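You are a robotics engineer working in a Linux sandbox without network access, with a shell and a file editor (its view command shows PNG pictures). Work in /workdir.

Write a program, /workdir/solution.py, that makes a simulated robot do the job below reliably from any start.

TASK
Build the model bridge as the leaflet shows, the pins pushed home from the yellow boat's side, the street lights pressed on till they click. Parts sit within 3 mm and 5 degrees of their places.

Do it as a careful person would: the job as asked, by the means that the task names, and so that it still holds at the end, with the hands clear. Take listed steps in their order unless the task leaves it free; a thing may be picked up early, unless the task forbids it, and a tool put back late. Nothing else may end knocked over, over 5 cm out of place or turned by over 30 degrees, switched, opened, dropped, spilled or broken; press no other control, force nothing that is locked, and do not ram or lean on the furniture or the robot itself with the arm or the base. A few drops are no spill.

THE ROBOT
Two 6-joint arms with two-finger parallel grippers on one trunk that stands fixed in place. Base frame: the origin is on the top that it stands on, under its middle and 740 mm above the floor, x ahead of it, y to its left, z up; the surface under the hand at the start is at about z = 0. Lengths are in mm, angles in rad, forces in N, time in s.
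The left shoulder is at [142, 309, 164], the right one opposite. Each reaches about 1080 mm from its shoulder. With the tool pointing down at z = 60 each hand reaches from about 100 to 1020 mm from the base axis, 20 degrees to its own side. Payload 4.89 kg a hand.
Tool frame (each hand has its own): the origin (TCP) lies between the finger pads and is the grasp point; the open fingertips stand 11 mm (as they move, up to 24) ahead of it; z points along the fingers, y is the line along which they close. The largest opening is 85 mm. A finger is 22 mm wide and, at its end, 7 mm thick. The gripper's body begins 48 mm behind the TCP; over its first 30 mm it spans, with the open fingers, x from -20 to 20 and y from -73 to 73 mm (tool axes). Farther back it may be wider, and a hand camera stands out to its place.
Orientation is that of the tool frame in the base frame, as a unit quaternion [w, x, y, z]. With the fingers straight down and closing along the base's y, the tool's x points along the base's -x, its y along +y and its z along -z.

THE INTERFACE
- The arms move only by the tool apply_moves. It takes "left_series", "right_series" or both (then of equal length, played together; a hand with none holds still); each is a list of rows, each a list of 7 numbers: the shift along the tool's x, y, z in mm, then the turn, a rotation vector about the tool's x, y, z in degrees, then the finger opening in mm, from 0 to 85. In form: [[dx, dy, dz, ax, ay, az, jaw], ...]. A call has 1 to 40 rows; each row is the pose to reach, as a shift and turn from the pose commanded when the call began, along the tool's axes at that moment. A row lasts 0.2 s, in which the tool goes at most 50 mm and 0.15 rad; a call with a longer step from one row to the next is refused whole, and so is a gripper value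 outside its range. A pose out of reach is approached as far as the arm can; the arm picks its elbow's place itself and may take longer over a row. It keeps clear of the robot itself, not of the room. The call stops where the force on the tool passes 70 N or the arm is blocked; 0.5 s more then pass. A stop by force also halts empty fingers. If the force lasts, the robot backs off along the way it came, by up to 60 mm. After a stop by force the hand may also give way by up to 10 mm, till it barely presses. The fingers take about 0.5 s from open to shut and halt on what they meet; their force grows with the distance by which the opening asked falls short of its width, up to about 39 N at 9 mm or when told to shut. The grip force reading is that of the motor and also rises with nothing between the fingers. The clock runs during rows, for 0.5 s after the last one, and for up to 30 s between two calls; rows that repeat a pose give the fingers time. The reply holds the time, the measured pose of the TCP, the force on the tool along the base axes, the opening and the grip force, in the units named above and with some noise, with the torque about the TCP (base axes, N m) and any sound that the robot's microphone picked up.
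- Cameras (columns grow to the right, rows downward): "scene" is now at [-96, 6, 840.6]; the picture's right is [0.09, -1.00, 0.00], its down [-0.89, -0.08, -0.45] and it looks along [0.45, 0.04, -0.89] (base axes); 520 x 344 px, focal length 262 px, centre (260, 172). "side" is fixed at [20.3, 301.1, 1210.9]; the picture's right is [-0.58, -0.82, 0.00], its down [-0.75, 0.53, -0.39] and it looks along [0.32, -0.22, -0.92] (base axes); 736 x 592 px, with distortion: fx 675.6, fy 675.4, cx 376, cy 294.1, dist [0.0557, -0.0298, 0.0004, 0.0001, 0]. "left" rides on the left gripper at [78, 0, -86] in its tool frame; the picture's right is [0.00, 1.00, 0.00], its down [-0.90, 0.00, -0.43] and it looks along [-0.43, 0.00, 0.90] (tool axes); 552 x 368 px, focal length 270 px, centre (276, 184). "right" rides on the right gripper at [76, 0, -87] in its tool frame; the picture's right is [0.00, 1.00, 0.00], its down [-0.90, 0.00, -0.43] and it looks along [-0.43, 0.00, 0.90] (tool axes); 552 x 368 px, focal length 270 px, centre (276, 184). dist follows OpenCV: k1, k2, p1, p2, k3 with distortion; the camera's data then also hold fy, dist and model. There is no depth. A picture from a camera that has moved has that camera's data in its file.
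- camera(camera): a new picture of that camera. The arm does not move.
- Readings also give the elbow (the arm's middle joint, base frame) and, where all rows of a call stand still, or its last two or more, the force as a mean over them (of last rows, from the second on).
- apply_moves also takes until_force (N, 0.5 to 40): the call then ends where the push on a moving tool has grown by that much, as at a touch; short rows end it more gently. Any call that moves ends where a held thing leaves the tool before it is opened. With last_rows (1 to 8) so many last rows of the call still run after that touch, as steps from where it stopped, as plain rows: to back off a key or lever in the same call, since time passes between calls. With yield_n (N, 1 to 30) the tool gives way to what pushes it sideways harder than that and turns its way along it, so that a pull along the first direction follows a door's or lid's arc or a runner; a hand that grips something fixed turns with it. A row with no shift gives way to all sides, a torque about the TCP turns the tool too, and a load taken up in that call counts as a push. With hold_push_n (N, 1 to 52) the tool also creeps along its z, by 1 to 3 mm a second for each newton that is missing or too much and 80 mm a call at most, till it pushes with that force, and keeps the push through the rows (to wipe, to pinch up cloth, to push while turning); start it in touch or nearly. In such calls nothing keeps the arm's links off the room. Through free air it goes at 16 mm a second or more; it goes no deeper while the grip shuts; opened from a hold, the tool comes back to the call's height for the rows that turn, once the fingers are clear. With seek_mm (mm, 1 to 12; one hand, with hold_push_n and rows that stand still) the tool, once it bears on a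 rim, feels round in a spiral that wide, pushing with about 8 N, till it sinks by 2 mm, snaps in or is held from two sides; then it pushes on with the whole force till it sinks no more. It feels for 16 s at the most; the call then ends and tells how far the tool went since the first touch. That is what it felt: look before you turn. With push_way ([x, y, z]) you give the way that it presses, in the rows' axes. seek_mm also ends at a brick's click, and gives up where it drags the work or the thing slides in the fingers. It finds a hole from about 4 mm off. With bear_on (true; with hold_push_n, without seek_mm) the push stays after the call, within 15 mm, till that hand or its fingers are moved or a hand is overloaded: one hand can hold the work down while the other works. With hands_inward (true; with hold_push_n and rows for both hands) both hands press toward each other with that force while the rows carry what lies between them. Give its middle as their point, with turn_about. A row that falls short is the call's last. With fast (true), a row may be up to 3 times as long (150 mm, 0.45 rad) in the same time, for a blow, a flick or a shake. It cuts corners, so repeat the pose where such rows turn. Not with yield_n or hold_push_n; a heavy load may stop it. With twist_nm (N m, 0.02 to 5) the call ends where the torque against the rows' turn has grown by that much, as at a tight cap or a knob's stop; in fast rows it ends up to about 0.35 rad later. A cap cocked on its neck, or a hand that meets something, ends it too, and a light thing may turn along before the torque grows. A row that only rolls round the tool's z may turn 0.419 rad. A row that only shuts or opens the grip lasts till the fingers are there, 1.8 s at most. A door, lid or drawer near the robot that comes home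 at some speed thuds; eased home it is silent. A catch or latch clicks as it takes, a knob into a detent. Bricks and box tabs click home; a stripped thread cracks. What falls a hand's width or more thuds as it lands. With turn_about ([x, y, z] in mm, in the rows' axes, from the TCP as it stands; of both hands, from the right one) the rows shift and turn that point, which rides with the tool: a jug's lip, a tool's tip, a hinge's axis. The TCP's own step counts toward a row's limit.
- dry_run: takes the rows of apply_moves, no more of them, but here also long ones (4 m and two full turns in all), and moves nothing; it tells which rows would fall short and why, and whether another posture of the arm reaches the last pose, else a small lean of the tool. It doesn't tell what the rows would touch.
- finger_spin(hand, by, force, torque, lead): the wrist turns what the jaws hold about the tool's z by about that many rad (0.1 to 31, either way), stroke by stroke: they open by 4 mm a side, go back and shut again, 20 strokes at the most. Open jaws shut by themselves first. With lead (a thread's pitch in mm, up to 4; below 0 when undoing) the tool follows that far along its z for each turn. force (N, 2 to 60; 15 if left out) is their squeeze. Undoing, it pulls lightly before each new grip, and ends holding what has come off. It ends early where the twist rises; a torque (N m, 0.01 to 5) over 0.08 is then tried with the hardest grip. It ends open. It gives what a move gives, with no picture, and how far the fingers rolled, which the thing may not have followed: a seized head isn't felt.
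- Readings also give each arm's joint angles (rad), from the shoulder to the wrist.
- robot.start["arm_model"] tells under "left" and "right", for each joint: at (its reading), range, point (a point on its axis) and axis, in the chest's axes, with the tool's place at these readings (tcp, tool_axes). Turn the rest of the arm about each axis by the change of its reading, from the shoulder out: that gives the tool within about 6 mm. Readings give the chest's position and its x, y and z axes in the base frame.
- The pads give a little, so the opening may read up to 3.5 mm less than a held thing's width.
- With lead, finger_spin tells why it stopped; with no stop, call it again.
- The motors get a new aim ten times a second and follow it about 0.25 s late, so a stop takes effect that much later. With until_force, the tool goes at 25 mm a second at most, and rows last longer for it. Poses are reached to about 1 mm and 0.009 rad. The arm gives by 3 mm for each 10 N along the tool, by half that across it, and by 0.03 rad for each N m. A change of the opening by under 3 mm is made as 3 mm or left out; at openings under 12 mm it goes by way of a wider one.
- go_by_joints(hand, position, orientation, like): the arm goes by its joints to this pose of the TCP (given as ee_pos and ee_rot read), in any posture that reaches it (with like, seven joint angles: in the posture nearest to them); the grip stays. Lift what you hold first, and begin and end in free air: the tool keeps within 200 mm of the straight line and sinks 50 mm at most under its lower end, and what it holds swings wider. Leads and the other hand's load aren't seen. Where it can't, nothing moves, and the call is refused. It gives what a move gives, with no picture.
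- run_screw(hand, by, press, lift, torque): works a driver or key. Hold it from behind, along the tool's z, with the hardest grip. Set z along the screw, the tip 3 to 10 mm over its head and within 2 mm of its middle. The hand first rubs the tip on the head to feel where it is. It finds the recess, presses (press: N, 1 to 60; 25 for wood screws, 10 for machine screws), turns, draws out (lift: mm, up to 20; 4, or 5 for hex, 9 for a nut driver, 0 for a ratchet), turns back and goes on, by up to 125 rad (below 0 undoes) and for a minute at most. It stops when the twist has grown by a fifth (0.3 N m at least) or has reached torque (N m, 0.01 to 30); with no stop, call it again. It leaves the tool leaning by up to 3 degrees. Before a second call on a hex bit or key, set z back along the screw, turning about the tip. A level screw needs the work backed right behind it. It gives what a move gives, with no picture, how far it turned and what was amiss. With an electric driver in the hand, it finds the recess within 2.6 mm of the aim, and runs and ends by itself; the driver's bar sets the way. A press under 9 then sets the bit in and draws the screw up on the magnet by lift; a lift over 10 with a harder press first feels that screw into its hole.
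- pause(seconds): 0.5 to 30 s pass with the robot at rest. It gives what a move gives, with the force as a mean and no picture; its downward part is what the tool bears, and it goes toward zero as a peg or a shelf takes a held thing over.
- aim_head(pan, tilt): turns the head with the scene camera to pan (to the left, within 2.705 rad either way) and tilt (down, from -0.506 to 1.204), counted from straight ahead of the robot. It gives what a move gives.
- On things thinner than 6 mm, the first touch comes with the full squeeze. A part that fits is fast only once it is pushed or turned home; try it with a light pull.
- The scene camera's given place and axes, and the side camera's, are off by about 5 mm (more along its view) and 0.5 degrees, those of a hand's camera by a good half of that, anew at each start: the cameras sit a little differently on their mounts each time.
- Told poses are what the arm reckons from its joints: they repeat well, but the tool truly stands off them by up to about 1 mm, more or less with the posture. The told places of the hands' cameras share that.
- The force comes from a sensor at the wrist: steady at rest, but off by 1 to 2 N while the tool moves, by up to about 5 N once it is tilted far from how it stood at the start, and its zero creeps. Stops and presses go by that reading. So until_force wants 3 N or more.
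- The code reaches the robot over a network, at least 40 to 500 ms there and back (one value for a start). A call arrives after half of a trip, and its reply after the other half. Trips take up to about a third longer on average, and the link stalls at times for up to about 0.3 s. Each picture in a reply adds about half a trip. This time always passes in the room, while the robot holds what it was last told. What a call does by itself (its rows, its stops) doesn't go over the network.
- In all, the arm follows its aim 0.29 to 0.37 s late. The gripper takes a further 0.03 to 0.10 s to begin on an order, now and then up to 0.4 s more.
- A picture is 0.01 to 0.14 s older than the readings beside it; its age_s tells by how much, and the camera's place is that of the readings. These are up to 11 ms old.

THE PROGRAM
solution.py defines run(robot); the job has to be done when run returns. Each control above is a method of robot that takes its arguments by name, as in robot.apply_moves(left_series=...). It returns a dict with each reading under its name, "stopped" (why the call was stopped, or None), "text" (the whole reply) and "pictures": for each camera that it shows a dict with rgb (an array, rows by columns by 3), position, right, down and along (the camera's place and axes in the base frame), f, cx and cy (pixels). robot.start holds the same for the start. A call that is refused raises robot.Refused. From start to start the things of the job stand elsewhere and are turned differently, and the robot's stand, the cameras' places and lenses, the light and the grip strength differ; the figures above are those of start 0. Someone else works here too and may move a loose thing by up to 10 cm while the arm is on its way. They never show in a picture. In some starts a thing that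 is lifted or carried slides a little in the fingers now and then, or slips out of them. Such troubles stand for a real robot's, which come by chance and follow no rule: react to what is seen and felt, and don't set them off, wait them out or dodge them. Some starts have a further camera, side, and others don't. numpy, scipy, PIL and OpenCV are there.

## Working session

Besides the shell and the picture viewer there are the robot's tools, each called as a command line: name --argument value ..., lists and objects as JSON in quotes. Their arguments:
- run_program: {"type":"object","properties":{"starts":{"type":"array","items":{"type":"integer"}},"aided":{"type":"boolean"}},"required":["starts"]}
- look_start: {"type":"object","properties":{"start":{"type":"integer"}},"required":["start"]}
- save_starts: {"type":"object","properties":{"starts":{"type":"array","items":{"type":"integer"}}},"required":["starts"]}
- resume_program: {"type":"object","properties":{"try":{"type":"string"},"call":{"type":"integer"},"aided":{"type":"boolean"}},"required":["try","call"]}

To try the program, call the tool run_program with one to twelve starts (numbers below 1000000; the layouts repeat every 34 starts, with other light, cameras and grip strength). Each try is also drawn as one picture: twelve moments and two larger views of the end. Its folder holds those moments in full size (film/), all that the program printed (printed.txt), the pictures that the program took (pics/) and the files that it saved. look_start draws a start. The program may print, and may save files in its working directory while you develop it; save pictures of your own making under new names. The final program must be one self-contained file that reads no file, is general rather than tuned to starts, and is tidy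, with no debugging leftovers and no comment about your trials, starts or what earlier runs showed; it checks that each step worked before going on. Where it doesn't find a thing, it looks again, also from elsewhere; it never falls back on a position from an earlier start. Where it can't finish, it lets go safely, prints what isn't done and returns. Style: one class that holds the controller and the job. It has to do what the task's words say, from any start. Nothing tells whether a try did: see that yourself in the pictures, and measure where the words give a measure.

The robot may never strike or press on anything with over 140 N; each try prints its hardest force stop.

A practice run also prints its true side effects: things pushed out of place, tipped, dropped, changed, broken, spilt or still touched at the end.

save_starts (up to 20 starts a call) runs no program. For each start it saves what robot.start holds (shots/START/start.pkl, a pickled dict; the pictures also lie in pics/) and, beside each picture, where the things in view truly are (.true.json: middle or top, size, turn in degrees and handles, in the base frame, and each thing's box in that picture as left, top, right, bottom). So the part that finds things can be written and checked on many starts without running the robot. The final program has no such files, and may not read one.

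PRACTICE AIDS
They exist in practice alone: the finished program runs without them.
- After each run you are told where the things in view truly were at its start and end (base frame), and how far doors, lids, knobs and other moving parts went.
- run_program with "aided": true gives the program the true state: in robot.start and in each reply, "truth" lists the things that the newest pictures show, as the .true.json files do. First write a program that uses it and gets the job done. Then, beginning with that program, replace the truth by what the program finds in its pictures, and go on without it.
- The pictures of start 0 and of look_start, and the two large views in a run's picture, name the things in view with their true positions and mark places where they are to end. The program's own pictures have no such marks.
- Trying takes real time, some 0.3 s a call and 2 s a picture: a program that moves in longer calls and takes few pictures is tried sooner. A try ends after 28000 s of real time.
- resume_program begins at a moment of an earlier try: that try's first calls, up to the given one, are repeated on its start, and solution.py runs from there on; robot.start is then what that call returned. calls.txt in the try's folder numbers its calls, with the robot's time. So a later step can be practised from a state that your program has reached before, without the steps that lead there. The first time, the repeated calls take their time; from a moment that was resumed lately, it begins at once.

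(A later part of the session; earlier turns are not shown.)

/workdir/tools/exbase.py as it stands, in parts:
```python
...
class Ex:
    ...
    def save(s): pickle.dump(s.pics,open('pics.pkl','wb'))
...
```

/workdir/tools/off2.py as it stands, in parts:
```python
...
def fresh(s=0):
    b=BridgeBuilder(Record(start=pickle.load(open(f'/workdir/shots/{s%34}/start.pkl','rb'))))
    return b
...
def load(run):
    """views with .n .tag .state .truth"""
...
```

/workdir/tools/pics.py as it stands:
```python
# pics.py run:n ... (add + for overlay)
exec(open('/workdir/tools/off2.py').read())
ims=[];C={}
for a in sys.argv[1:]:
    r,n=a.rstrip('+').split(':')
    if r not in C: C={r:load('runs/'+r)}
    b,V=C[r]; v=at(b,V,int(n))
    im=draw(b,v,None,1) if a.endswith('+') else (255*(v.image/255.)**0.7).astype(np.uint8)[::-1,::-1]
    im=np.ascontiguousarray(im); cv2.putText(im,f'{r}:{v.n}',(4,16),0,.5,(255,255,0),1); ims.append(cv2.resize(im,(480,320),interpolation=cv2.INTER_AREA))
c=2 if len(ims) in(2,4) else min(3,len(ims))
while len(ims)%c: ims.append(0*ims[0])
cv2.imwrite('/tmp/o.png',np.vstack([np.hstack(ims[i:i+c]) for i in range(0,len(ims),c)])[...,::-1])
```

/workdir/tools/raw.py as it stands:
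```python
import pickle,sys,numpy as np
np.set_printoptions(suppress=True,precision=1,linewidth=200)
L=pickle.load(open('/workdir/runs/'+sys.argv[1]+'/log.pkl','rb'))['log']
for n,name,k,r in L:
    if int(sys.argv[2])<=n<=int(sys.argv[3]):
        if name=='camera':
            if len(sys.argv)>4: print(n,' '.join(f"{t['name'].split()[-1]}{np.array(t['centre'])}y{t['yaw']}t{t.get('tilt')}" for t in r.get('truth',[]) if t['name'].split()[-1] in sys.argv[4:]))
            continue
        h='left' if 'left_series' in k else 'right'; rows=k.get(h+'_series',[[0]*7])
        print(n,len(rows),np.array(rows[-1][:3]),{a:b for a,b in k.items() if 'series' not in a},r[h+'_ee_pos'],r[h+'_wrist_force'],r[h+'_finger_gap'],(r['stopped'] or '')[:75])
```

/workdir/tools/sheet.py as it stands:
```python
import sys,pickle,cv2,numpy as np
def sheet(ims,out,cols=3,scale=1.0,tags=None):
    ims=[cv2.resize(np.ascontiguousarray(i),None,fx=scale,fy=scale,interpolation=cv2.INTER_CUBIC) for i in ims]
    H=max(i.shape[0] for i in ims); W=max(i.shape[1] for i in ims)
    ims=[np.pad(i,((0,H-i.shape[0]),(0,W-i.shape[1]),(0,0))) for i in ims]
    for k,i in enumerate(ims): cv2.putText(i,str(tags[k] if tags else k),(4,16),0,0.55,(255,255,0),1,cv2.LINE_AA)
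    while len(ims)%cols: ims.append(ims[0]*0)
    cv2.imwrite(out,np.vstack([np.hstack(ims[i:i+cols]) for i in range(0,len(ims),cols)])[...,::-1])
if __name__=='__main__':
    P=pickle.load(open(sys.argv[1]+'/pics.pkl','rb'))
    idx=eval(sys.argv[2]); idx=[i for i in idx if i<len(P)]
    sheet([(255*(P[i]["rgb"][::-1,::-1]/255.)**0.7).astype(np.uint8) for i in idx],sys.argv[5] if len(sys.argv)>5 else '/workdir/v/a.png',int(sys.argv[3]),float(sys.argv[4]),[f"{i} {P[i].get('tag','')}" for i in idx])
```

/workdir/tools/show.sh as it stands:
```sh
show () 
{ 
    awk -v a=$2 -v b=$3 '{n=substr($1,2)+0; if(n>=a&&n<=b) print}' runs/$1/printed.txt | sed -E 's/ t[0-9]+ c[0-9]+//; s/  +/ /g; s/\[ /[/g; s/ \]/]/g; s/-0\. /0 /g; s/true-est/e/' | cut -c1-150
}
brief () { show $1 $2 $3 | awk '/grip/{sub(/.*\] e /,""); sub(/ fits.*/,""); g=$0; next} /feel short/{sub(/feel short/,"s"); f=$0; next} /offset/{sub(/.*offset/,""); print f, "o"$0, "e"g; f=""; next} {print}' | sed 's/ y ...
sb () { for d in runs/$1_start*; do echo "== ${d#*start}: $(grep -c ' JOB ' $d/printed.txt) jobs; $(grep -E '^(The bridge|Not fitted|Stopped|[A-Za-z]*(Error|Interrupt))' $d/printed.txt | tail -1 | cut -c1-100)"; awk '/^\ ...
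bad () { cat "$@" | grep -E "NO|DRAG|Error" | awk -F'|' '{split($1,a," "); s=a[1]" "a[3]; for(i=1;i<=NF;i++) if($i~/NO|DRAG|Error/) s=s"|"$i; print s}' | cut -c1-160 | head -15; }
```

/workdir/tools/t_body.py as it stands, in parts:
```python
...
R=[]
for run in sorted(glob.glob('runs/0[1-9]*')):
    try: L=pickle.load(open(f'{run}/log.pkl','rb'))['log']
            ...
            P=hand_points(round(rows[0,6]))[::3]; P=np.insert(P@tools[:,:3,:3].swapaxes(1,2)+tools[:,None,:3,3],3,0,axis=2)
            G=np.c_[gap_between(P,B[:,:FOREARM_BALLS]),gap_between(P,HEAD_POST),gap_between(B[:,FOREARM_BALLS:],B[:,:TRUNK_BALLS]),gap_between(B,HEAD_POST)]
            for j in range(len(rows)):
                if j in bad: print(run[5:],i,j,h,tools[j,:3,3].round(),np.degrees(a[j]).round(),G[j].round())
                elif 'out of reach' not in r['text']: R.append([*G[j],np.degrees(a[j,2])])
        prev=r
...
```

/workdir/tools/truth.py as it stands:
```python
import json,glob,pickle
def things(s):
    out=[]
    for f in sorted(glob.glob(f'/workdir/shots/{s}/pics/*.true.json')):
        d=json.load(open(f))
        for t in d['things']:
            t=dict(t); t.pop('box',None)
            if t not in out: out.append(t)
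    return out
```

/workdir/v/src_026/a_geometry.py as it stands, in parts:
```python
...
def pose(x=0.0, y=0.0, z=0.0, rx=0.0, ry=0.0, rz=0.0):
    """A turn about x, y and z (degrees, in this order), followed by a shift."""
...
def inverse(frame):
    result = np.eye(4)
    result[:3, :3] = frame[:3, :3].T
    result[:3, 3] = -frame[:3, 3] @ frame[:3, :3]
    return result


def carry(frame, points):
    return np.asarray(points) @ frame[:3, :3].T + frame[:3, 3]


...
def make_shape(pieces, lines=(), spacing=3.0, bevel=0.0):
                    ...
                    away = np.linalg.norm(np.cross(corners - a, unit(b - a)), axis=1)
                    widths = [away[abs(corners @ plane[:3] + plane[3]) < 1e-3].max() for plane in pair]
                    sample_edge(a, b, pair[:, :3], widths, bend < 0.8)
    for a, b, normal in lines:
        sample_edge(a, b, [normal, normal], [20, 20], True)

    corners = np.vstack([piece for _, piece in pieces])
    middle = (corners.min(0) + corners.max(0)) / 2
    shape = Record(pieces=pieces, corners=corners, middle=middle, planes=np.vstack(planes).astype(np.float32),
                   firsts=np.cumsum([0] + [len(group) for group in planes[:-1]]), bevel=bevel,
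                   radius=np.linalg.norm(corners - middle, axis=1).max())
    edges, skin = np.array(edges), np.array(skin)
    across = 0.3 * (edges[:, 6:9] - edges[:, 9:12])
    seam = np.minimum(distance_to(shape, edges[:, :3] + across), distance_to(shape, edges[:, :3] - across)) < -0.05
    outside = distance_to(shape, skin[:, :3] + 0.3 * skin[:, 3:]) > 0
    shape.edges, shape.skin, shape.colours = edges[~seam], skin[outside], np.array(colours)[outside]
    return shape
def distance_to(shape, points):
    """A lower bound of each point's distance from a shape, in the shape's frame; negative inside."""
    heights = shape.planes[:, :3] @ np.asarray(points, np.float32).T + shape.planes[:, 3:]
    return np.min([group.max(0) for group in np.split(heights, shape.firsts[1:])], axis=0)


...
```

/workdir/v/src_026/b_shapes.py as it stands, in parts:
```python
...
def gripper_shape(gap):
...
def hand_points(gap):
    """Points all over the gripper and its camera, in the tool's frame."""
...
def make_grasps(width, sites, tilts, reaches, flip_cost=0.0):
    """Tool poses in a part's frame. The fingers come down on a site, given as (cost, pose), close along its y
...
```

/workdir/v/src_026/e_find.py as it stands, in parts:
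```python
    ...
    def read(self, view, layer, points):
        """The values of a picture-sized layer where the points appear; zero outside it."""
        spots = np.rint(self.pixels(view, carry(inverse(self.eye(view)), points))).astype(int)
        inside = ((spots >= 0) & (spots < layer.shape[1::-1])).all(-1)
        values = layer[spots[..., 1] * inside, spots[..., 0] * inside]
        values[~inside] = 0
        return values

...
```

run_program --starts '[102,103,104,105,106,107,108,109]' --aided true

```text
start 102: the program ran to its end; ended at 1631 s after 775 calls; force stops 0; side effects: none; picture: runs/027_start102/film.png
truly, at the start (base frame, mm): grey pier middle [172.0, 295.0, 24.0], turned -173.0 degrees; grey pier middle [357.0, 526.0, 24.0], turned -116.0 degrees; black road deck middle [453.0, 53.0, 9.0], turned -94.0 degrees; red truss middle [495.0, 338.0, 52.0], turned -92.0 degrees; red truss middle [447.0, 340.0, 52.0], turned -92.0 degrees; yellow-headed pin middle [157.0, -112.0, 7.0], turned 54.0 degrees; yellow-headed pin middle [404.0, -292.0, 7.0], turned -163.0 degrees; yellow-headed pin middle [329.0, -450.0, 7.0], turned -136.0 degrees; white cross brace middle [135.0, -220.0, 9.0], turned -120.0 degrees; white cross brace middle [495.0, -334.0, 9.0], turned 12.0 degrees; white cross brace middle [619.0, -453.0, 9.0], turned 155.0 degrees; black ramp middle [450.0, -166.0, 22.0], turned -105.0 degrees; black ramp middle [625.0, -274.0, 22.0], turned -10.0 degrees; green street light middle [358.0, 345.0, 44.0], turned 75.0 degrees; green street light middle [294.0, 319.0, 44.0], turned 50.0 degrees; green street light middle [447.0, -461.0, 44.0], turned 72.0 degrees
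truly, at the end (base frame, mm): grey pier middle [315.0, -80.0, 40.0], turned 90.0 degrees; grey pier middle [314.0, 109.0, 40.0], turned -90.0 degrees; black road deck middle [315.0, 14.0, 51.0], turned -90.0 degrees; red truss middle [285.0, 14.0, 80.0], turned 90.0 degrees; red truss middle [345.0, 14.0, 80.0], turned 90.0 degrees; yellow-headed pin middle [308.0, -32.0, 51.0], turned -90.0 degrees; yellow-headed pin middle [307.0, 14.0, 51.0], turned -90.0 degrees; yellow-headed pin middle [307.0, 60.0, 51.0], turned -90.0 degrees; white cross brace middle [315.0, 14.0, 123.0], turned -90.0 degrees; white cross brace middle [315.0, -53.0, 123.0], turned 90.0 degrees; white cross brace middle [314.0, 82.0, 123.0], turned 90.0 degrees; black ramp middle [315.0, -147.0, 38.0], turned -90.0 degrees; black ramp middle [315.0, 175.0, 38.0], turned 90.0 degrees; green street light middle [372.0, 187.0, 60.0], turned -163.0 degrees; green street light middle [258.0, 187.0, 60.0], turned -10.0 degrees; green street light middle [258.0, -157.0, 60.0], turned -6.0 degrees

start 103: the program ran to its end; ended at 1861 s after 802 calls; force stops 0; side effects: none; picture: runs/027_start103/film.png
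truly, at the start (base frame, mm): grey pier middle [234.0, 607.0, 24.0], turned -20.0 degrees; grey pier middle [202.0, 438.0, 24.0], turned 165.0 degrees; black road deck middle [478.0, 159.0, 9.0], turned -107.0 degrees; red truss middle [470.0, 426.0, 52.0], turned -90.0 degrees; red truss middle [422.0, 426.0, 52.0], turned -90.0 degrees; yellow-headed pin middle [572.0, -206.0, 7.0], turned -174.0 degrees; yellow-headed pin middle [339.0, -406.0, 7.0], turned 125.0 degrees; yellow-headed pin middle [502.0, -375.0, 7.0], turned 152.0 degrees; white cross brace middle [442.0, -157.0, 9.0], turned -93.0 degrees; white cross brace middle [191.0, -187.0, 9.0], turned 91.0 degrees; white cross brace middle [421.0, -209.0, 9.0], turned 99.0 degrees; black ramp middle [437.0, -80.0, 22.0], turned 92.0 degrees; black ramp middle [528.0, -76.0, 22.0], turned -101.0 degrees; green street light middle [153.0, 532.0, 44.0], turned 76.0 degrees; green street light middle [344.0, 428.0, 44.0], turned 72.0 degrees; green street light middle [417.0, -319.0, 44.0], turned 114.0 degrees
truly, at the end (base frame, mm): grey pier middle [320.0, 210.0, 40.0], turned -91.0 degrees; grey pier middle [318.0, 20.0, 40.0], turned -91.0 degrees; black road deck middle [319.0, 115.0, 51.0], turned -91.0 degrees; red truss middle [289.0, 116.0, 80.0], turned 89.0 degrees; red truss middle [349.0, 115.0, 80.0], turned 89.0 degrees; yellow-headed pin middle [312.0, 161.0, 51.0], turned -91.0 degrees; yellow-headed pin middle [312.0, 115.0, 51.0], turned -90.0 degrees; yellow-headed pin middle [311.0, 69.0, 51.0], turned -90.0 degrees; white cross brace middle [319.0, 183.0, 123.0], turned -91.0 degrees; white cross brace middle [318.0, 48.0, 123.0], turned 89.0 degrees; white cross brace middle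 [319.0, 115.0, 123.0], turned 89.0 degrees; black ramp middle [320.0, 276.0, 38.0], turned 89.0 degrees; black ramp middle [317.0, -46.0, 38.0], turned -91.0 degrees; green street light middle [263.0, 288.0, 60.0], turned 86.0 degrees; green street light middle [377.0, 287.0, 60.0], turned -143.0 degrees; green street light middle [374.0, -57.0, 60.0], turned 15.0 degrees

start 104: the program ran to its end; ended at 1105 s after 380 calls; force stops 0; side effects: none; picture: runs/027_start104/film.png
truly, at the start (base frame, mm): grey pier middle [83.0, 114.0, 24.0], turned -94.0 degrees; grey pier middle [590.0, 284.0, 24.0], turned -7.0 degrees; black road deck middle [444.0, -13.0, 9.0], turned -95.0 degrees; red truss middle [479.0, 319.0, 52.0], turned -101.0 degrees; red truss middle [431.0, 328.0, 52.0], turned -101.0 degrees; yellow-headed pin middle [520.0, -479.0, 7.0], turned -134.0 degrees; yellow-headed pin middle [185.0, -448.0, 7.0], turned 47.0 degrees; yellow-headed pin middle [108.0, -215.0, 7.0], turned -46.0 degrees; white cross brace middle [597.0, -377.0, 9.0], turned 89.0 degrees; white cross brace middle [439.0, -349.0, 9.0], turned -127.0 degrees; white cross brace middle [251.0, -551.0, 9.0], turned -72.0 degrees; black ramp middle [461.0, -219.0, 22.0], turned 61.0 degrees; black ramp middle [581.0, -298.0, 22.0], turned 170.0 degrees; green street light middle [288.0, 245.0, 44.0], turned 89.0 degrees; green street light middle [240.0, 292.0, 44.0], turned 87.0 degrees; green street light middle [415.0, -430.0, 44.0], turned 96.0 degrees
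truly, at the end (base frame, mm): grey pier middle [315.0, 60.0, 40.0], turned -90.0 degrees; grey pier middle [316.0, -130.0, 40.0], turned -90.0 degrees; black road deck middle [316.0, -34.0, 51.0], turned -90.0 degrees; red truss middle [478.0, 319.0, 52.0], turned -101.0 degrees; red truss middle [497.0, 64.0, 4.0], turned -89.0 degrees; yellow-headed pin middle [520.0, -479.0, 7.0], turned -134.0 degrees; yellow-headed pin middle [185.0, -448.0, 7.0], turned 47.0 degrees; yellow-headed pin middle [108.0, -215.0, 7.0], turned -46.0 degrees; white cross brace middle [597.0, -377.0, 9.0], turned 89.0 degrees; white cross brace middle [439.0, -349.0, 9.0], turned -127.0 degrees; white cross brace middle [251.0, -551.0, 9.0], turned -72.0 degrees; black ramp middle [461.0, -219.0, 22.0], turned 61.0 degrees; black ramp middle [581.0, -298.0, 22.0], turned 170.0 degrees; green street light middle [288.0, 245.0, 44.0], turned 89.0 degrees; green street light middle [240.0, 292.0, 44.0], turned 87.0 degrees; green street light middle [415.0, -430.0, 44.0], turned 96.0 degrees

start 105: the program ran to its end; ended at 1500 s after 658 calls; force stops 0; side effects: none; picture: runs/027_start105/film.png
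truly, at the start (base frame, mm): grey pier middle [620.0, 444.0, 24.0], turned 174.0 degrees; grey pier middle [228.0, 459.0, 24.0], turned 51.0 degrees; black road deck middle [469.0, 167.0, 9.0], turned -89.0 degrees; red truss middle [475.0, 436.0, 52.0], turned -86.0 degrees; red truss middle [427.0, 432.0, 52.0], turned -86.0 degrees; yellow-headed pin middle [155.0, -190.0, 7.0], turned 118.0 degrees; yellow-headed pin middle [488.0, -401.0, 7.0], turned 152.0 degrees; yellow-headed pin middle [390.0, -393.0, 7.0], turned -173.0 degrees; white cross brace middle [130.0, -118.0, 9.0], turned 65.0 degrees; white cross brace middle [382.0, -229.0, 9.0], turned -14.0 degrees; white cross brace middle [608.0, -138.0, 9.0], turned -90.0 degrees; black ramp middle [475.0, -15.0, 22.0], turned -19.0 degrees; black ramp middle [536.0, -242.0, 22.0], turned 78.0 degrees; green street light middle [352.0, 472.0, 44.0], turned 115.0 degrees; green street light middle [298.0, 544.0, 44.0], turned 67.0 degrees; green street light middle [461.0, -244.0, 44.0], turned 85.0 degrees
truly, at the end (base frame, mm): grey pier middle [316.0, 210.0, 40.0], turned 90.0 degrees; grey pier middle [316.0, 20.0, 40.0], turned -90.0 degrees; black road deck middle [316.0, 115.0, 51.0], turned -90.0 degrees; red truss middle [286.0, 115.0, 80.0], turned 90.0 degrees; red truss middle [345.0, 115.0, 80.0], turned 90.0 degrees; yellow-headed pin middle [308.0, 115.0, 51.0], turned -90.0 degrees; yellow-headed pin middle [309.0, 69.0, 51.0], turned -90.0 degrees; yellow-headed pin middle [308.0, 161.0, 51.0], turned -90.0 degrees; white cross brace middle [316.0, 47.0, 123.0], turned 90.0 degrees; white cross brace middle [316.0, 115.0, 123.0], turned -90.0 degrees; white cross brace middle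 [315.0, 183.0, 123.0], turned -90.0 degrees; black ramp middle [316.0, -46.0, 38.0], turned -90.0 degrees; black ramp middle [316.0, 276.0, 38.0], turned 90.0 degrees; green street light middle [372.0, 287.0, 60.0], turned -135.0 degrees; green street light middle [258.0, 287.0, 60.0], turned 137.0 degrees; green street light middle [372.0, -57.0, 60.0], turned -19.0 degrees

start 106: the program ran to its end; ended at 1266 s after 693 calls; force stops 0; side effects: none; picture: runs/027_start106/film.png
truly, at the start (base frame, mm): grey pier middle [395.0, 404.0, 24.0], turned -8.0 degrees; grey pier middle [172.0, 574.0, 24.0], turned 2.0 degrees; black road deck middle [462.0, 158.0, 9.0], turned -93.0 degrees; red truss middle [511.0, 477.0, 52.0], turned -97.0 degrees; red truss middle [463.0, 483.0, 52.0], turned -97.0 degrees; yellow-headed pin middle [332.0, -336.0, 7.0], turned 76.0 degrees; yellow-headed pin middle [103.0, 9.0, 7.0], turned 47.0 degrees; yellow-headed pin middle [554.0, -383.0, 7.0], turned 137.0 degrees; white cross brace middle [206.0, -199.0, 9.0], turned -125.0 degrees; white cross brace middle [506.0, -174.0, 9.0], turned -8.0 degrees; white cross brace middle [455.0, -411.0, 9.0], turned -2.0 degrees; black ramp middle [451.0, -106.0, 22.0], turned -92.0 degrees; black ramp middle [539.0, 113.0, 22.0], turned 97.0 degrees; green street light middle [396.0, 567.0, 44.0], turned 99.0 degrees; green street light middle [248.0, 406.0, 44.0], turned 75.0 degrees; green street light middle [439.0, -250.0, 44.0], turned 55.0 degrees
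truly, at the end (base frame, mm): grey pier middle [315.0, 210.0, 40.0], turned 90.0 degrees; grey pier middle [314.0, 20.0, 40.0], turned -90.0 degrees; black road deck middle [315.0, 115.0, 51.0], turned -90.0 degrees; red truss middle [344.0, 114.0, 80.0], turned 90.0 degrees; red truss middle [285.0, 115.0, 80.0], turned 90.0 degrees; yellow-headed pin middle [307.0, 161.0, 51.0], turned -90.0 degrees; yellow-headed pin middle [307.0, 69.0, 51.0], turned -90.0 degrees; yellow-headed pin middle [307.0, 114.0, 51.0], turned -90.0 degrees; white cross brace middle [315.0, 47.0, 123.0], turned -90.0 degrees; white cross brace middle [315.0, 115.0, 123.0], turned -90.0 degrees; white cross brace middle [315.0, 182.0, 123.0], turned 90.0 degrees; black ramp middle [314.0, -47.0, 38.0], turned -90.0 degrees; black ramp middle [315.0, 276.0, 38.0], turned 90.0 degrees; green street light middle [372.0, 287.0, 60.0], turned -159.0 degrees; green street light middle [258.0, 287.0, 60.0], turned 170.0 degrees; green street light middle [257.0, -57.0, 60.0], turned -53.0 degrees

start 107: the program ran to its end; ended at 1244 s after 625 calls; force stops 0; side effects: none; picture: runs/027_start107/film.png
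truly, at the start (base frame, mm): grey pier middle [271.0, 235.0, 24.0], turned 67.0 degrees; grey pier middle [407.0, 323.0, 24.0], turned 177.0 degrees; black road deck middle [493.0, 24.0, 9.0], turned -94.0 degrees; red truss middle [513.0, 287.0, 52.0], turned -88.0 degrees; red truss middle [465.0, 285.0, 52.0], turned -88.0 degrees; yellow-headed pin middle [463.0, -338.0, 7.0], turned -37.0 degrees; yellow-headed pin middle [290.0, -533.0, 7.0], turned -97.0 degrees; white cross brace middle [583.0, -304.0, 9.0], turned 35.0 degrees; white cross brace middle [557.0, -562.0, 9.0], turned 166.0 degrees; white cross brace middle [664.0, -321.0, 9.0], turned -13.0 degrees; black ramp middle [449.0, -219.0, 22.0], turned -90.0 degrees; black ramp middle [533.0, -156.0, 22.0], turned -92.0 degrees; green street light middle [227.0, 364.0, 44.0], turned 97.0 degrees; green street light middle [311.0, 367.0, 44.0], turned 67.0 degrees; green street light middle [416.0, -493.0, 44.0], turned 92.0 degrees; green street light middle [500.0, -505.0, 44.0], turned 86.0 degrees
truly, at the end (base frame, mm): grey pier middle [316.0, 60.0, 40.0], turned 90.0 degrees; grey pier middle [316.0, -130.0, 40.0], turned 90.0 degrees; black road deck middle [316.0, -35.0, 51.0], turned -90.0 degrees; red truss middle [286.0, -35.0, 80.0], turned -90.0 degrees; red truss middle [346.0, -35.0, 80.0], turned -90.0 degrees; yellow-headed pin middle [308.0, -35.0, 51.0], turned -90.0 degrees; yellow-headed pin middle [308.0, 11.0, 51.0], turned -90.0 degrees; yellow-headed pin middle [309.0, -81.0, 51.0], turned -90.0 degrees; white cross brace middle [316.0, -103.0, 123.0], turned 90.0 degrees; white cross brace middle [316.0, -35.0, 123.0], turned -90.0 degrees; white cross brace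 middle [316.0, 33.0, 123.0], turned -90.0 degrees; black ramp middle [316.0, -196.0, 38.0], turned -90.0 degrees; black ramp middle [315.0, 126.0, 38.0], turned 90.0 degrees; green street light middle [258.0, 137.0, 60.0], turned 159.0 degrees; green street light middle [372.0, 137.0, 60.0], turned 175.0 degrees; green street light middle [373.0, -207.0, 60.0], turned 142.0 degrees

start 108: the program ran to its end; ended at 1886 s after 854 calls; force stops 0; side effects: none; picture: runs/027_start108/film.png
truly, at the start (base frame, mm): grey pier middle [115.0, 260.0, 24.0], turned -144.0 degrees; grey pier middle [249.0, 447.0, 24.0], turned 178.0 degrees; black road deck middle [456.0, 153.0, 9.0], turned -86.0 degrees; red truss middle [473.0, 444.0, 52.0], turned -92.0 degrees; red truss middle [426.0, 445.0, 52.0], turned -92.0 degrees; yellow-headed pin middle [90.0, -100.0, 7.0], turned 71.0 degrees; yellow-headed pin middle [436.0, -242.0, 7.0], turned 157.0 degrees; yellow-headed pin middle [128.0, -193.0, 7.0], turned 151.0 degrees; white cross brace middle [535.0, 13.0, 9.0], turned 152.0 degrees; white cross brace middle [669.0, -284.0, 9.0], turned -36.0 degrees; white cross brace middle [552.0, -248.0, 9.0], turned -133.0 degrees; black ramp middle [438.0, -40.0, 22.0], turned -97.0 degrees; black ramp middle [511.0, -114.0, 22.0], turned 90.0 degrees; green street light middle [161.0, 499.0, 44.0], turned 112.0 degrees; green street light middle [337.0, 575.0, 44.0], turned 67.0 degrees; green street light middle [343.0, -359.0, 44.0], turned 108.0 degrees
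truly, at the end (base frame, mm): grey pier middle [315.0, 210.0, 40.0], turned -90.0 degrees; grey pier middle [315.0, 20.0, 40.0], turned -90.0 degrees; black road deck middle [316.0, 114.0, 51.0], turned -90.0 degrees; red truss middle [285.0, 114.0, 80.0], turned 90.0 degrees; red truss middle [345.0, 114.0, 80.0], turned 90.0 degrees; yellow-headed pin middle [308.0, 68.0, 51.0], turned -90.0 degrees; yellow-headed pin middle [308.0, 161.0, 51.0], turned -90.0 degrees; yellow-headed pin middle [308.0, 114.0, 51.0], turned -90.0 degrees; white cross brace middle [315.0, 46.0, 123.0], turned -90.0 degrees; white cross brace middle [315.0, 114.0, 123.0], turned -90.0 degrees; white cross brace middle [315.0, 182.0, 123.0], turned 90.0 degrees; black ramp middle [315.0, 276.0, 38.0], turned 90.0 degrees; black ramp middle [315.0, -47.0, 38.0], turned -90.0 degrees; green street light middle [258.0, 287.0, 60.0], turned 101.0 degrees; green street light middle [372.0, 287.0, 60.0], turned 152.0 degrees; green street light middle [258.0, -57.0, 60.0], turned 4.0 degrees

start 109: the program ran to its end; ended at 1414 s after 704 calls; force stops 0; side effects: none; picture: runs/027_start109/film.png
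truly, at the start (base frame, mm): grey pier middle [641.0, 441.0, 24.0], turned 22.0 degrees; grey pier middle [186.0, 454.0, 24.0], turned -164.0 degrees; black road deck middle [444.0, 144.0, 9.0], turned -92.0 degrees; red truss middle [500.0, 486.0, 52.0], turned -100.0 degrees; red truss middle [453.0, 495.0, 52.0], turned -100.0 degrees; yellow-headed pin middle [526.0, -77.0, 7.0], turned -151.0 degrees; yellow-headed pin middle [450.0, -248.0, 7.0], turned -175.0 degrees; yellow-headed pin middle [150.0, -290.0, 7.0], turned 49.0 degrees; white cross brace middle [518.0, 148.0, 9.0], turned 167.0 degrees; white cross brace middle [169.0, -173.0, 9.0], turned -138.0 degrees; white cross brace middle [387.0, -239.0, 9.0], turned -165.0 degrees; black ramp middle [436.0, -78.0, 22.0], turned -96.0 degrees; black ramp middle [605.0, -219.0, 22.0], turned 60.0 degrees; green street light middle [296.0, 544.0, 44.0], turned 104.0 degrees; green street light middle [252.0, 430.0, 44.0], turned 97.0 degrees; green street light middle [372.0, -330.0, 44.0], turned 86.0 degrees
truly, at the end (base frame, mm): grey pier middle [319.0, 211.0, 40.0], turned 90.0 degrees; grey pier middle [318.0, 21.0, 40.0], turned 90.0 degrees; black road deck middle [319.0, 116.0, 51.0], turned -90.0 degrees; red truss middle [289.0, 116.0, 80.0], turned 90.0 degrees; red truss middle [348.0, 116.0, 80.0], turned 90.0 degrees; yellow-headed pin middle [312.0, 162.0, 51.0], turned -90.0 degrees; yellow-headed pin middle [311.0, 70.0, 51.0], turned -91.0 degrees; yellow-headed pin middle [311.0, 116.0, 51.0], turned -90.0 degrees; white cross brace middle [319.0, 116.0, 123.0], turned -90.0 degrees; white cross brace middle [318.0, 48.0, 123.0], turned -90.0 degrees; white cross brace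 middle [319.0, 184.0, 123.0], turned -90.0 degrees; black ramp middle [320.0, 277.0, 38.0], turned 90.0 degrees; black ramp middle [317.0, -45.0, 38.0], turned -90.0 degrees; green street light middle [377.0, 287.0, 60.0], turned -158.0 degrees; green street light middle [263.0, 288.0, 60.0], turned -174.0 degrees; green street light middle [260.0, -56.0, 60.0], turned -6.0 degrees
```

```bash
cd /workdir; source tools/show.sh; sb 027 | cut -c1-100; grep -h DROPPED runs/027*/printed.txt | cut -c1-100
```

```text
== 102: 22 jobs; The bridge is built.
   ! 70 ['heard: thud']
   [70 the pier slipped out of the fingers.
   ! 550 ['heard: thud']
   [550 the street light slipped out of the fingers.
   [593 moved
   ! 649 ["left hand out of re (row 3: the arm would meet the robot's body; short by 32.0 mm and 0.0
   649 the left arm did not get where it was sent.
   [724 sits False street
== 103: 25 jobs; The bridge is built.
   [120 the deck slipped out of the fingers.
   143 the deck slipped out of the fingers.
   [242 the pin slipped out of the fingers.
   [331 the fingers did not get hold of the pin.
   [399 moved
   413 the pin slipped out of the fingers.
   ! 441 ["right hand out of r17 (row 17: the arm would meet the robot's body; short by 18.0 mm and 
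   441 the pin slipped out of the fingers.
   ! 443 ["right hand out of r1 (row 1: the arm would meet the robot's body; short by 10.0 mm and 0.
== 104: 12 jobs; KeyboardInterrupt
   [142 the truss slipped out of the fingers.
   [214 the fingers met something on their way to the truss.
   [238 the fingers met something on their way to the truss.
   [262 the fingers met something on their way to the truss.
   [286 the fingers met something on their way to the truss.
   [309 the fingers met something on their way to the truss.
   [334 the fingers met something on their way to the truss.
   [357 the fingers met something on their way to the truss.
== 105: 20 jobs; The bridge is built.
   [131 the deck slipped out of the fingers.
   [429 the ramp slipped out of the fingers.
== 106: 21 jobs; The bridge is built.
   [66 the pier slipped out of the fingers.
   [93 the truss slipped out of the fingers.
== 107: 20 jobs; The bridge is built.
   ! 198 ['heard: thud']
   [198 the pin slipped out of the fingers.
   ! 484 ['heard: thud']
   [484 the street light slipped out of the fingers.
== 108: 27 jobs; The bridge is built.
   62 the pier slipped out of the fingers.
   119 the pier slipped out of the fingers.
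   ! 310 ['heard: thud']
   [310 the pin slipped out of the fingers.
   ! 445 ['heard: thud']
   [445 the brace slipped out of the fingers.
   [514 moved
== 109: 21 jobs; The bridge is built.
   [66 the pier slipped out of the fingers.
   [86 moved
   211 the truss slipped out of the fingers.
   ! 382 ['heard: thud']
   [382 the brace slipped out of the fingers.
   [565 sits False street
   [645 sits False street
[70 t208 c38] DROPPED pier [373.3 494.7 150.8]
[550 t1179 c81] DROPPED street light [262.2 225.  160.8]
[120 t311 c43] DROPPED deck [478.8 158.7 114. ]
[242 t567 c59] DROPPED pin [303.   43.2 195.1]
[142 t367 c27] DROPPED truss [442.1 214.2 213.1]
[131 t361 c32] DROPPED deck [379.4 129.7 114. ]
[429 t1003 c72] DROPPED ramp [452.4 -12.8 135. ]
[66 t199 c49] DROPPED pier [382.2 307.1 102.5]
[93 t253 c57] DROPPED truss [577.7 438.6 141. ]
[198 t433 c49] DROPPED pin [ 240.2 -217.8  194.6]
[484 t965 c92] DROPPED street light [256.6 445.4 203.4]
[310 t754 c93] DROPPED pin [156.8 -90.1 194.8]
[445 t1040 c111] DROPPED brace [ 514.  -159.8  192.7]
[66 t201 c52] DROPPED pier [640.2 441.1  75.3]
[382 t812 c101] DROPPED brace [423.1 123.  192.1]
```

```bash
cd /workdir; source tools/show.sh; show 027_start104 142 300 | grep -v -E "FIND|Setback" | cut -c1-170 | head -20; python tools/raw.py 027_start104 220 228 truss | cut -c1-150; OMP_NUM_THREADS=1 python tools/pics.py 027_start104:219+ 027_start104:222+;  sed -i "s/glob.glob('runs\/0\[1-9\]\*')/glob.glob('runs\/'+sys.argv[1]+'*')/" tools/t_body.py; python tools/t_body.py 027
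```

```text
[142] DROPPED truss [442.1 214.2 213.1]
[153] search truss 0.18 [428.4 239.9 0.][0. 0. -46.2]
[194] search truss 0.67 [423. 254.6 37.5][-178.7 -70.2 150.8]
[195] JOB truss right from [423. 254.6 37.5][-178.7 -70.2 150.8] to table[534. 62. 4.][0 -90. 0.] grasp [21.8 -20. 49.][-90. -53.5 90.] room 1.0
[205] picked True moved [0.2 0. 0.6][0.3 0 -0.1] e [0.3 -0.1 0.4] yaw 0.9 tilt 110 gap 7.7
[208] grip [-1.9 0. -0.8][0.9 -1.2 1.1] e [-1.4 1.3 2.5] yaw -39.8 tilt 92 fits 0.49
[212] feel short -1.6 F [-0.5 0.5 0.4]
[214] JOB truss left from [534.2 61.9 4.][0 -90. 0.] to place[29.6 0. 36.][0. 0. 180.] grasp [22.4 6.7 67.][-133.7 34.6 30.7] room 2.0
[237] search truss 0.75 [534. 65.7 4.][177.8 90. 0.]
[238] JOB truss right from [534. 65.7 4.][177.8 90. 0.] to place[29.6 0 36.][0. 0. 0.] grasp [-22.4 6.7 67.][133.7 34.6 149.3] room 2.0
[261] search truss 0.82 [534.7 64.4 4.][178. 90. 0.]
[262] JOB truss left from [534.7 64.4 4.][178. 90. 0.] to place[29.6 0. 36.][0. 0. 0.] grasp [-22.4 -6.7 67.][-133.7 34.6 -149.3] room 2.0
[285] search truss 0.76 [536.2 65.3 4.][178.4 90. 0.]
[286] JOB truss right from [536.2 65.3 4.][178.4 90. 0.] to place[29.6 0. 36.][0. 0. 0.] grasp [-22.4 6.7 67.][133.7 34.6 149.3] room 2.0
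220 1 [0. 0. 0.] {} [324.8, 280.1, 399.7] [0.0, -0.6, -0.8] 85.1 
221 24 [-228.5  -61.6  190.9] {} [553.3, 218.7, 207.7] [-1.0, -0.3, -1.2] 24.0 
222 7 [-72.5 -13.9  48.3] {} [584.4, 158.5, 152.6] [-1.6, -0.2, -1.0] 24.0 
223 truss[478. 319.  52.]y-101.0t0 truss[489.  63.   4.]y-88.0t90
224 17 [-155.6 -127.1  -27. ] {} [442.5, 49.2, 58.3] [-1.9, -0.1, -1.0] 24.0 
225 truss[478. 319.  52.]y-101.0t0 truss[489.  63.   4.]y-88.0t90
226 2 [-0.2 -0.4  9.9] {} [447.1, 53.5, 50.8] [-1.9, -0.8, -0.7] 24.0 
227 2 [0.7 0.1 0.2] {} [448.3, 53.5, 51.3] [-2.1, -0.4, -0.8] 24.0 
228 2 [-0.3 -0.7 -0.1] {} [448.2, 53.4, 51.2] [-2.0, 0.0, -0.8] 24.0 
027_start102 649 2 left [193. 157. 105.] [ 74.   2. 139. 117. 142. 120.] [ 34.  41. 146.  65.]
027_start103 441 16 right [168. 161. 132.] [ 81.  23. 107. 137. 129.  79.] [ 63. 104. 267.  50.]
027_start103 443 0 right [160. 161. 162.] [ 82.  20. 105. 132. 130.  80.] [ 62. 127. 269.  42.]
34123 [[ 29.  26.  36.  38.  11.]
 [ 33.  27.  36.  42.  12.]
 [ 36.  30.  45.  50.  21.]
 [ 41.  54.  68.  76.  37.]
 [157. 683. 294. 280. 157.]
 [159. 726. 296. 291. 158.]]
```

View /tmp/o.png

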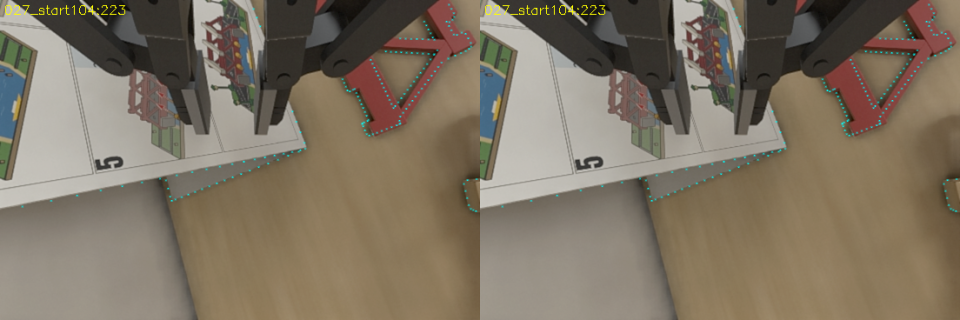

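```bash
cd /workdir; python tools/raw.py 027_start104 229 230| cut -c1-150; python tools/raw.py 027_start104 250 255| cut -c1-150 | grep until; cat > tools/t_self.py <<'E'
exec(open('/workdir/tools/off2.py').read())
b=fresh()
def own(k,frame,gap):
    P=np.vstack([k.shape.corners,k.shape.edges[:,:3],k.shape.skin[:,:3]])
    return min(min(distance_to(gripper_shape(gap),carry(inverse(frame@pose(z=-back)),P)).min(),distance_to(k.shape,carry(frame@pose(z=-back),hand_points(gap))).min()) for back in (0,5,10,20,30,45))
if __name__=='__main__':
  for k in b.kit:
    o=[]
    for i,g in enumerate(k.grasps):
        r=[own(k,g.frame,g.width+e) for e in (16,9,0)]
        if (min(r[:2])<2 or r[2]<-1) and not(k.name=='street light' and 5<i<72): o.append(f'{i}:'+'/'.join(f'{x:.0f}' for x in r))
    print(k.name,len(k.grasps),*o)
E
OMP_NUM_THREADS=1 python tools/t_self.py
```

```text
229 7 [-0.3 -0.8 34.9] {'until_force': 7} [462.0, 66.0, 33.0] [-1.0, -0.1, 0.3] 24.0 stopped in row 7 (left hand): the force on the tool changed by as
230 19 [182.   26.4 -96.1] {} [525.9, 82.8, 229.3] [0.4, -0.2, -0.9] 24.0 
253 7 [-0.5  0.6 35. ] {'until_force': 7} [463.6, 58.5, 31.4] [0.6, 2.2, 0.2] 24.0 stopped in row 7 (right hand): the force on the tool changed by as 
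pier 242 20:4/2/-1 21:5/2/-1 24:5/2/-1 25:4/2/-1 28:5/2/-1 29:5/2/-1 32:5/2/-1 33:5/2/-1 56:2/0/-2 57:2/0/-2 64:1/-1/-3 65:1/-1/-3 66:4/2/-1 67:5/2/-1 96:2/0/-2 97:2/0/-2 104:1/-1/-3 105:1/-1/-3 106:5/2/-1 107:4/2/-1 136:-2/-3/-5 137:-2/-3/-5 138:2/-0/-3 139:2/-0/-3 176:-2/-3/-5 177:-2/-3/-5 178:2/-0/-3 179:2/-0/-3
deck 114 65:-2/-2/-2 67:2/2/0 104:-2/-2/-2 106:2/2/0
truss 134 54:2/3/-0 55:2/3/-0 56:2/3/-0 57:2/3/-0 58:-2/-0/-0 59:-2/-0/-0 60:-1/0/-0 61:-1/0/-0 62:-2/-1/-0 63:-2/-1/-0 64:-2/-1/-0 65:-2/-0/-0 66:-3/-3/-1 67:-3/-3/-1 68:-3/-3/-1 69:-3/-3/-1 70:-4/-3/-2 71:-4/-3/-2 72:-4/-3/-2 73:-4/-3/-2 74:2/3/-0 75:2/3/-0 76:2/3/-0 77:2/3/-0 78:-2/-1/-0 79:-2/-1/-0 80:-2/-0/-0 81:-2/-0/-0 82:-2/-0/-0 83:-2/-0/-0 84:-1/0/-0 85:-1/0/-0 86:-4/-3/-2 87:-4/-3/-2 88:-4/-3/-2 89:-4/-3/-2 90:-3/-3/-1 91:-3/-3/-1 92:-3/-3/-1 93:-3/-3/-1 94:2/3/-0 95:2/3/-0 96:2/3/-0 97:2/3/-0 98:-2/-0/-0 99:-2/-0/-0 100:-1/0/-0 101:-1/0/-0 102:-2/-1/-0 103:-2/-1/-0 104:-2/-0/-0 105:-2/-0/-0 106:-3/-3/-1 107:-3/-3/-1 108:-3/-3/-1 109:-3/-3/-1 110:-4/-3/-2 111:-4/-3/-2 112:-4/-3/-2 113:-4/-3/-2 114:2/3/-0 115:2/3/-0 116:2/3/-0 117:2/3/-0 118:-2/-1/-0 119:-2/-1/-0 120:-2/-0/-0 121:-2/-1/-0 122:-2/-0/-0 123:-2/-0/-0 124:-1/0/-0 125:-1/0/-0 126:-4/-3/-2 127:-4/-3/-2 128:-4/-3/-2 129:-4/-3/-2 130:-3/-3/-1 131:-3/-3/-1 132:-3/-3/-1 133:-3/-3/-1
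pin 74
brace 234
ramp 86 30:5/2/-2 31:5/2/-2 34:5/2/-2 35:5/2/-2 66:2/1/-1 67:2/1/-1 70:-4/-5/-6 71:-4/-5/-6 78:4/2/-2 79:4/2/-2 82:4/2/-2 83:4/2/-2
street light 84
```

```bash
cd /workdir; cat > /tmp/a.py <<'E'
__name__='x'
exec(open('tools/t_self.py').read())
k=b.kit[2]; site=pose(0,20,49,rx=36.5)@pose(ry=90)
for tilt in (0,35,-35,45,-45,55,-55):
    for reach in (2.6,6):
        R=[(round(min(own(k,make_grasps(8,[(0,site@pose(x))],(tilt,),(reach,))[0].frame,g) for g in (17,24)),1),x) for x in range(-24,25,2)]
        print(tilt,reach,sorted(R)[::-1][:3])
E
OMP_NUM_THREADS=1 python /tmp/a.py | sed 's/np.float32//g'
```

```text
0 2.6 [((1.8), 0), ((1.2), -2), ((0.2), 2)]
0 6 [((1.8), 0), ((1.2), -2), ((0.2), 2)]
35 2.6 [((3.8), 8), ((3.2), 6), ((3.0), 10)]
35 6 [((1.8), 6), ((1.7), 4), ((1.3), 8)]
-35 2.6 [((3.5), -10), ((3.3), -12), ((3.1), -8)]
-35 6 [((2.3), -6), ((1.3), -4), ((1.3), -8)]
45 2.6 [((3.8), 12), ((3.4), 14), ((3.0), 10)]
45 6 [((2.7), 10), ((2.4), 8), ((2.1), 12)]
-45 2.6 [((4.2), -14), ((3.5), -12), ((3.3), -16)]
-45 6 [((2.7), -10), ((2.7), -12), ((1.4), -8)]
55 2.6 [((3.7), 18), ((3.1), 20), ((2.7), 22)]
55 6 [((2.0), 14), ((1.5), 16), ((1.3), 12)]
-55 2.6 [((3.8), -20), ((3.3), -22), ((3.2), -18)]
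-55 6 [((2.2), -16), ((1.4), -14), ((1.4), -18)]
```

```bash
cd /workdir; sed -i 's/,gap_between(B,HEAD_POST)\]/,gap_between(B,HEAD_POST),gap_between(P,B[:,27:30])]/; s/R.append(\[\*G\[j\],np.degrees(a\[j,2\])\])/R.append([*G[j],*np.degrees(a[j])])/' tools/t_body.py; cat >> tools/t_body.py <<'E'
np.save('/tmp/R.npy',R)
E
OMP_NUM_THREADS=1 python tools/t_body.py 0 | cut -c1-150; python - <<'E'
import numpy as np
R=np.load('/tmp/R.npy'); a=R[:,5:]
for r0 in range(-170,170,20):
    m=(a[:,5]>=r0)&(a[:,5]<r0+20); print(r0,m.sum(),np.nanmin(a[m,4]).round(),np.nanmax(a[m,4]).round(),end=' | ')
E
```

```text
012_start2 450 13 right [ 60. -74. 235.] [ 76. -14. 118.  94. 102. 102.] [ 94.  39. 237.  65.  69.]
013_start1 138 5 right [205. 451.  44.] [72. 65. 33. 98. 90. -3.] [109. 344. 280.  80.  80.]
013_start1 269 9 right [-14. -89. 230.] [  79.  -24.  126.  102.   90. -113.] [112.  49. 209.  61.  84.]
013_start17 578 0 left [199. 138.  45.] [ 61.   6. 159. 186. 119.  52.] [ 77.  88.  27. 112.  54.]
013_start17 579 0 left [199. 138.  45.] [ 61.   7. 159. 187. 120.  53.] [ 76.  87.  28. 110.  54.]
013_start5 68 18 left [ 99. 122. 422.] [ 56. -28. 100.  71.  90.   1.] [108. 147. 277. 175.  81.]
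016_start27 400 10 right [ 242. -490.  230.] [-65. -55. 136.  81.  89. -53.] [ 44. 467. 154.  28.  82.]
022_start21 63 6 left [270. 434.  37.] [ -58.  -36.  159.  111.   81. -146.] [ 30. 425.  31. 124.  88.]
022_start24 231 14 right [167. 115. 193.] [ 81.  13. 110. 130. 130.  78.] [ 62.  98. 257.  41.  46.]
024_start25 18 0 left [175. 446.  39.] [-37. -20. 155. 106. 111. 148.] [ 24. 378.  61. 174.  66.]
024_start25 19 0 left [176. 447.  41.] [-37. -21. 155. 105. 111. 148.] [ 24. 378.  63. 172.  66.]
024_start25 20 2 left [176. 447.  60.] [-37. -24. 153. 100. 111. 148.] [ 20. 380.  74. 147.  66.]
024_start25 21 2 left [176. 447.  60.] [-37. -24. 153. 100. 111. 148.] [ 20. 380.  74. 147.  66.]
024_start25 22 2 left [176. 447.  60.] [-37. -24. 153. 100. 111. 148.] [ 20. 380.  74. 147.  66.]
024_start25 23 2 left [176. 447.  61.] [-37. -25. 153.  99. 111. 148.] [ 20. 380.  74. 146.  66.]
024_start25 24 2 left [176. 447.  60.] [-37. -24. 153. 100. 111. 148.] [ 20. 380.  74. 147.  66.]
024_start25 25 2 left [176. 447.  61.] [-37. -25. 153.  99. 111. 148.] [ 20. 380.  74. 146.  66.]
024_start25 44 1 left [176. 448.  49.] [-44. -22. 153. 101. 108. 153.] [ 22. 392.  72. 175.  67.]
024_start25 45 0 left [176. 448.  46.] [-44. -21. 154. 102. 108. 153.] [ 22. 392.  70. 178.  67.]
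024_start25 46 2 left [176. 448.  61.] [-44. -24. 152.  97. 108. 153.] [ 20. 393.  73. 159.  67.]
024_start25 47 2 left [176. 448.  61.] [-44. -24. 152.  97. 108. 153.] [ 20. 393.  73. 159.  67.]
024_start25 48 2 left [176. 448.  61.] [-44. -24. 152.  97. 108. 153.] [ 20. 393.  73. 159.  67.]
024_start25 49 1 left [193. 451.  61.] [-41. -20. 150.  99. 107. 155.] [ 37. 404.  91. 184.  67.]
024_start25 50 2 left [178. 449.  60.] [-44. -24. 152.  98. 108. 153.] [ 22. 395.  76. 163.  67.]
027_start102 649 2 left [193. 157. 105.] [ 74.   2. 139. 117. 142. 120.] [ 34.  41. 146.  65.  35.]
027_start103 441 16 right [168. 161. 132.] [ 81.  23. 107. 137. 129.  79.] [ 63. 104. 267.  50.  46.]
027_start103 443 0 right [160. 161. 162.] [ 82.  20. 105. 132. 130.  80.] [ 62. 127. 269.  42.  46.]
253250 [[  24.   19.   27.   25.   28. -160.  -60.   10.   47.   38. -169.]
 [  27.   24.   31.   30.   30. -160.  -57.   13.   55.   41. -168.]
 [  33.   32.   39.   55.   37. -158.  -52.   24.   69.   53. -163.]
 [  41.   50.   63.   78.   43. -125.  -35.   54.   73.   61. -144.]
 [ 152.  805.  286.  291.  113.  156.   67.  158.  194.  135.  166.]
 [ 163.  874.  300.  291.  120.  158.   72.  159.  204.  148.  170.]]
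-170 2098 58.0 105.0 | -150 2762 62.0 113.0 | -130 8645 66.0 148.0 | -110 5619 44.0 145.0 | -90 11963 44.0 135.0 | -70 22255 38.0 127.0 | -50 19872 43.0 120.0 | -30 17708 46.0 117.0 | -10 60077 46.0 119.0 | 10 19249 46.0 123.0 | 30 29174 42.0 137.0 | 50 22813 47.0 138.0 | 70 13579 46.0 130.0 | 90 5452 63.0 146.0 | 110 5117 76.0 144.0 | 130 5465 80.0 129.0 | 150 1383 80.0 126.0 | 
```

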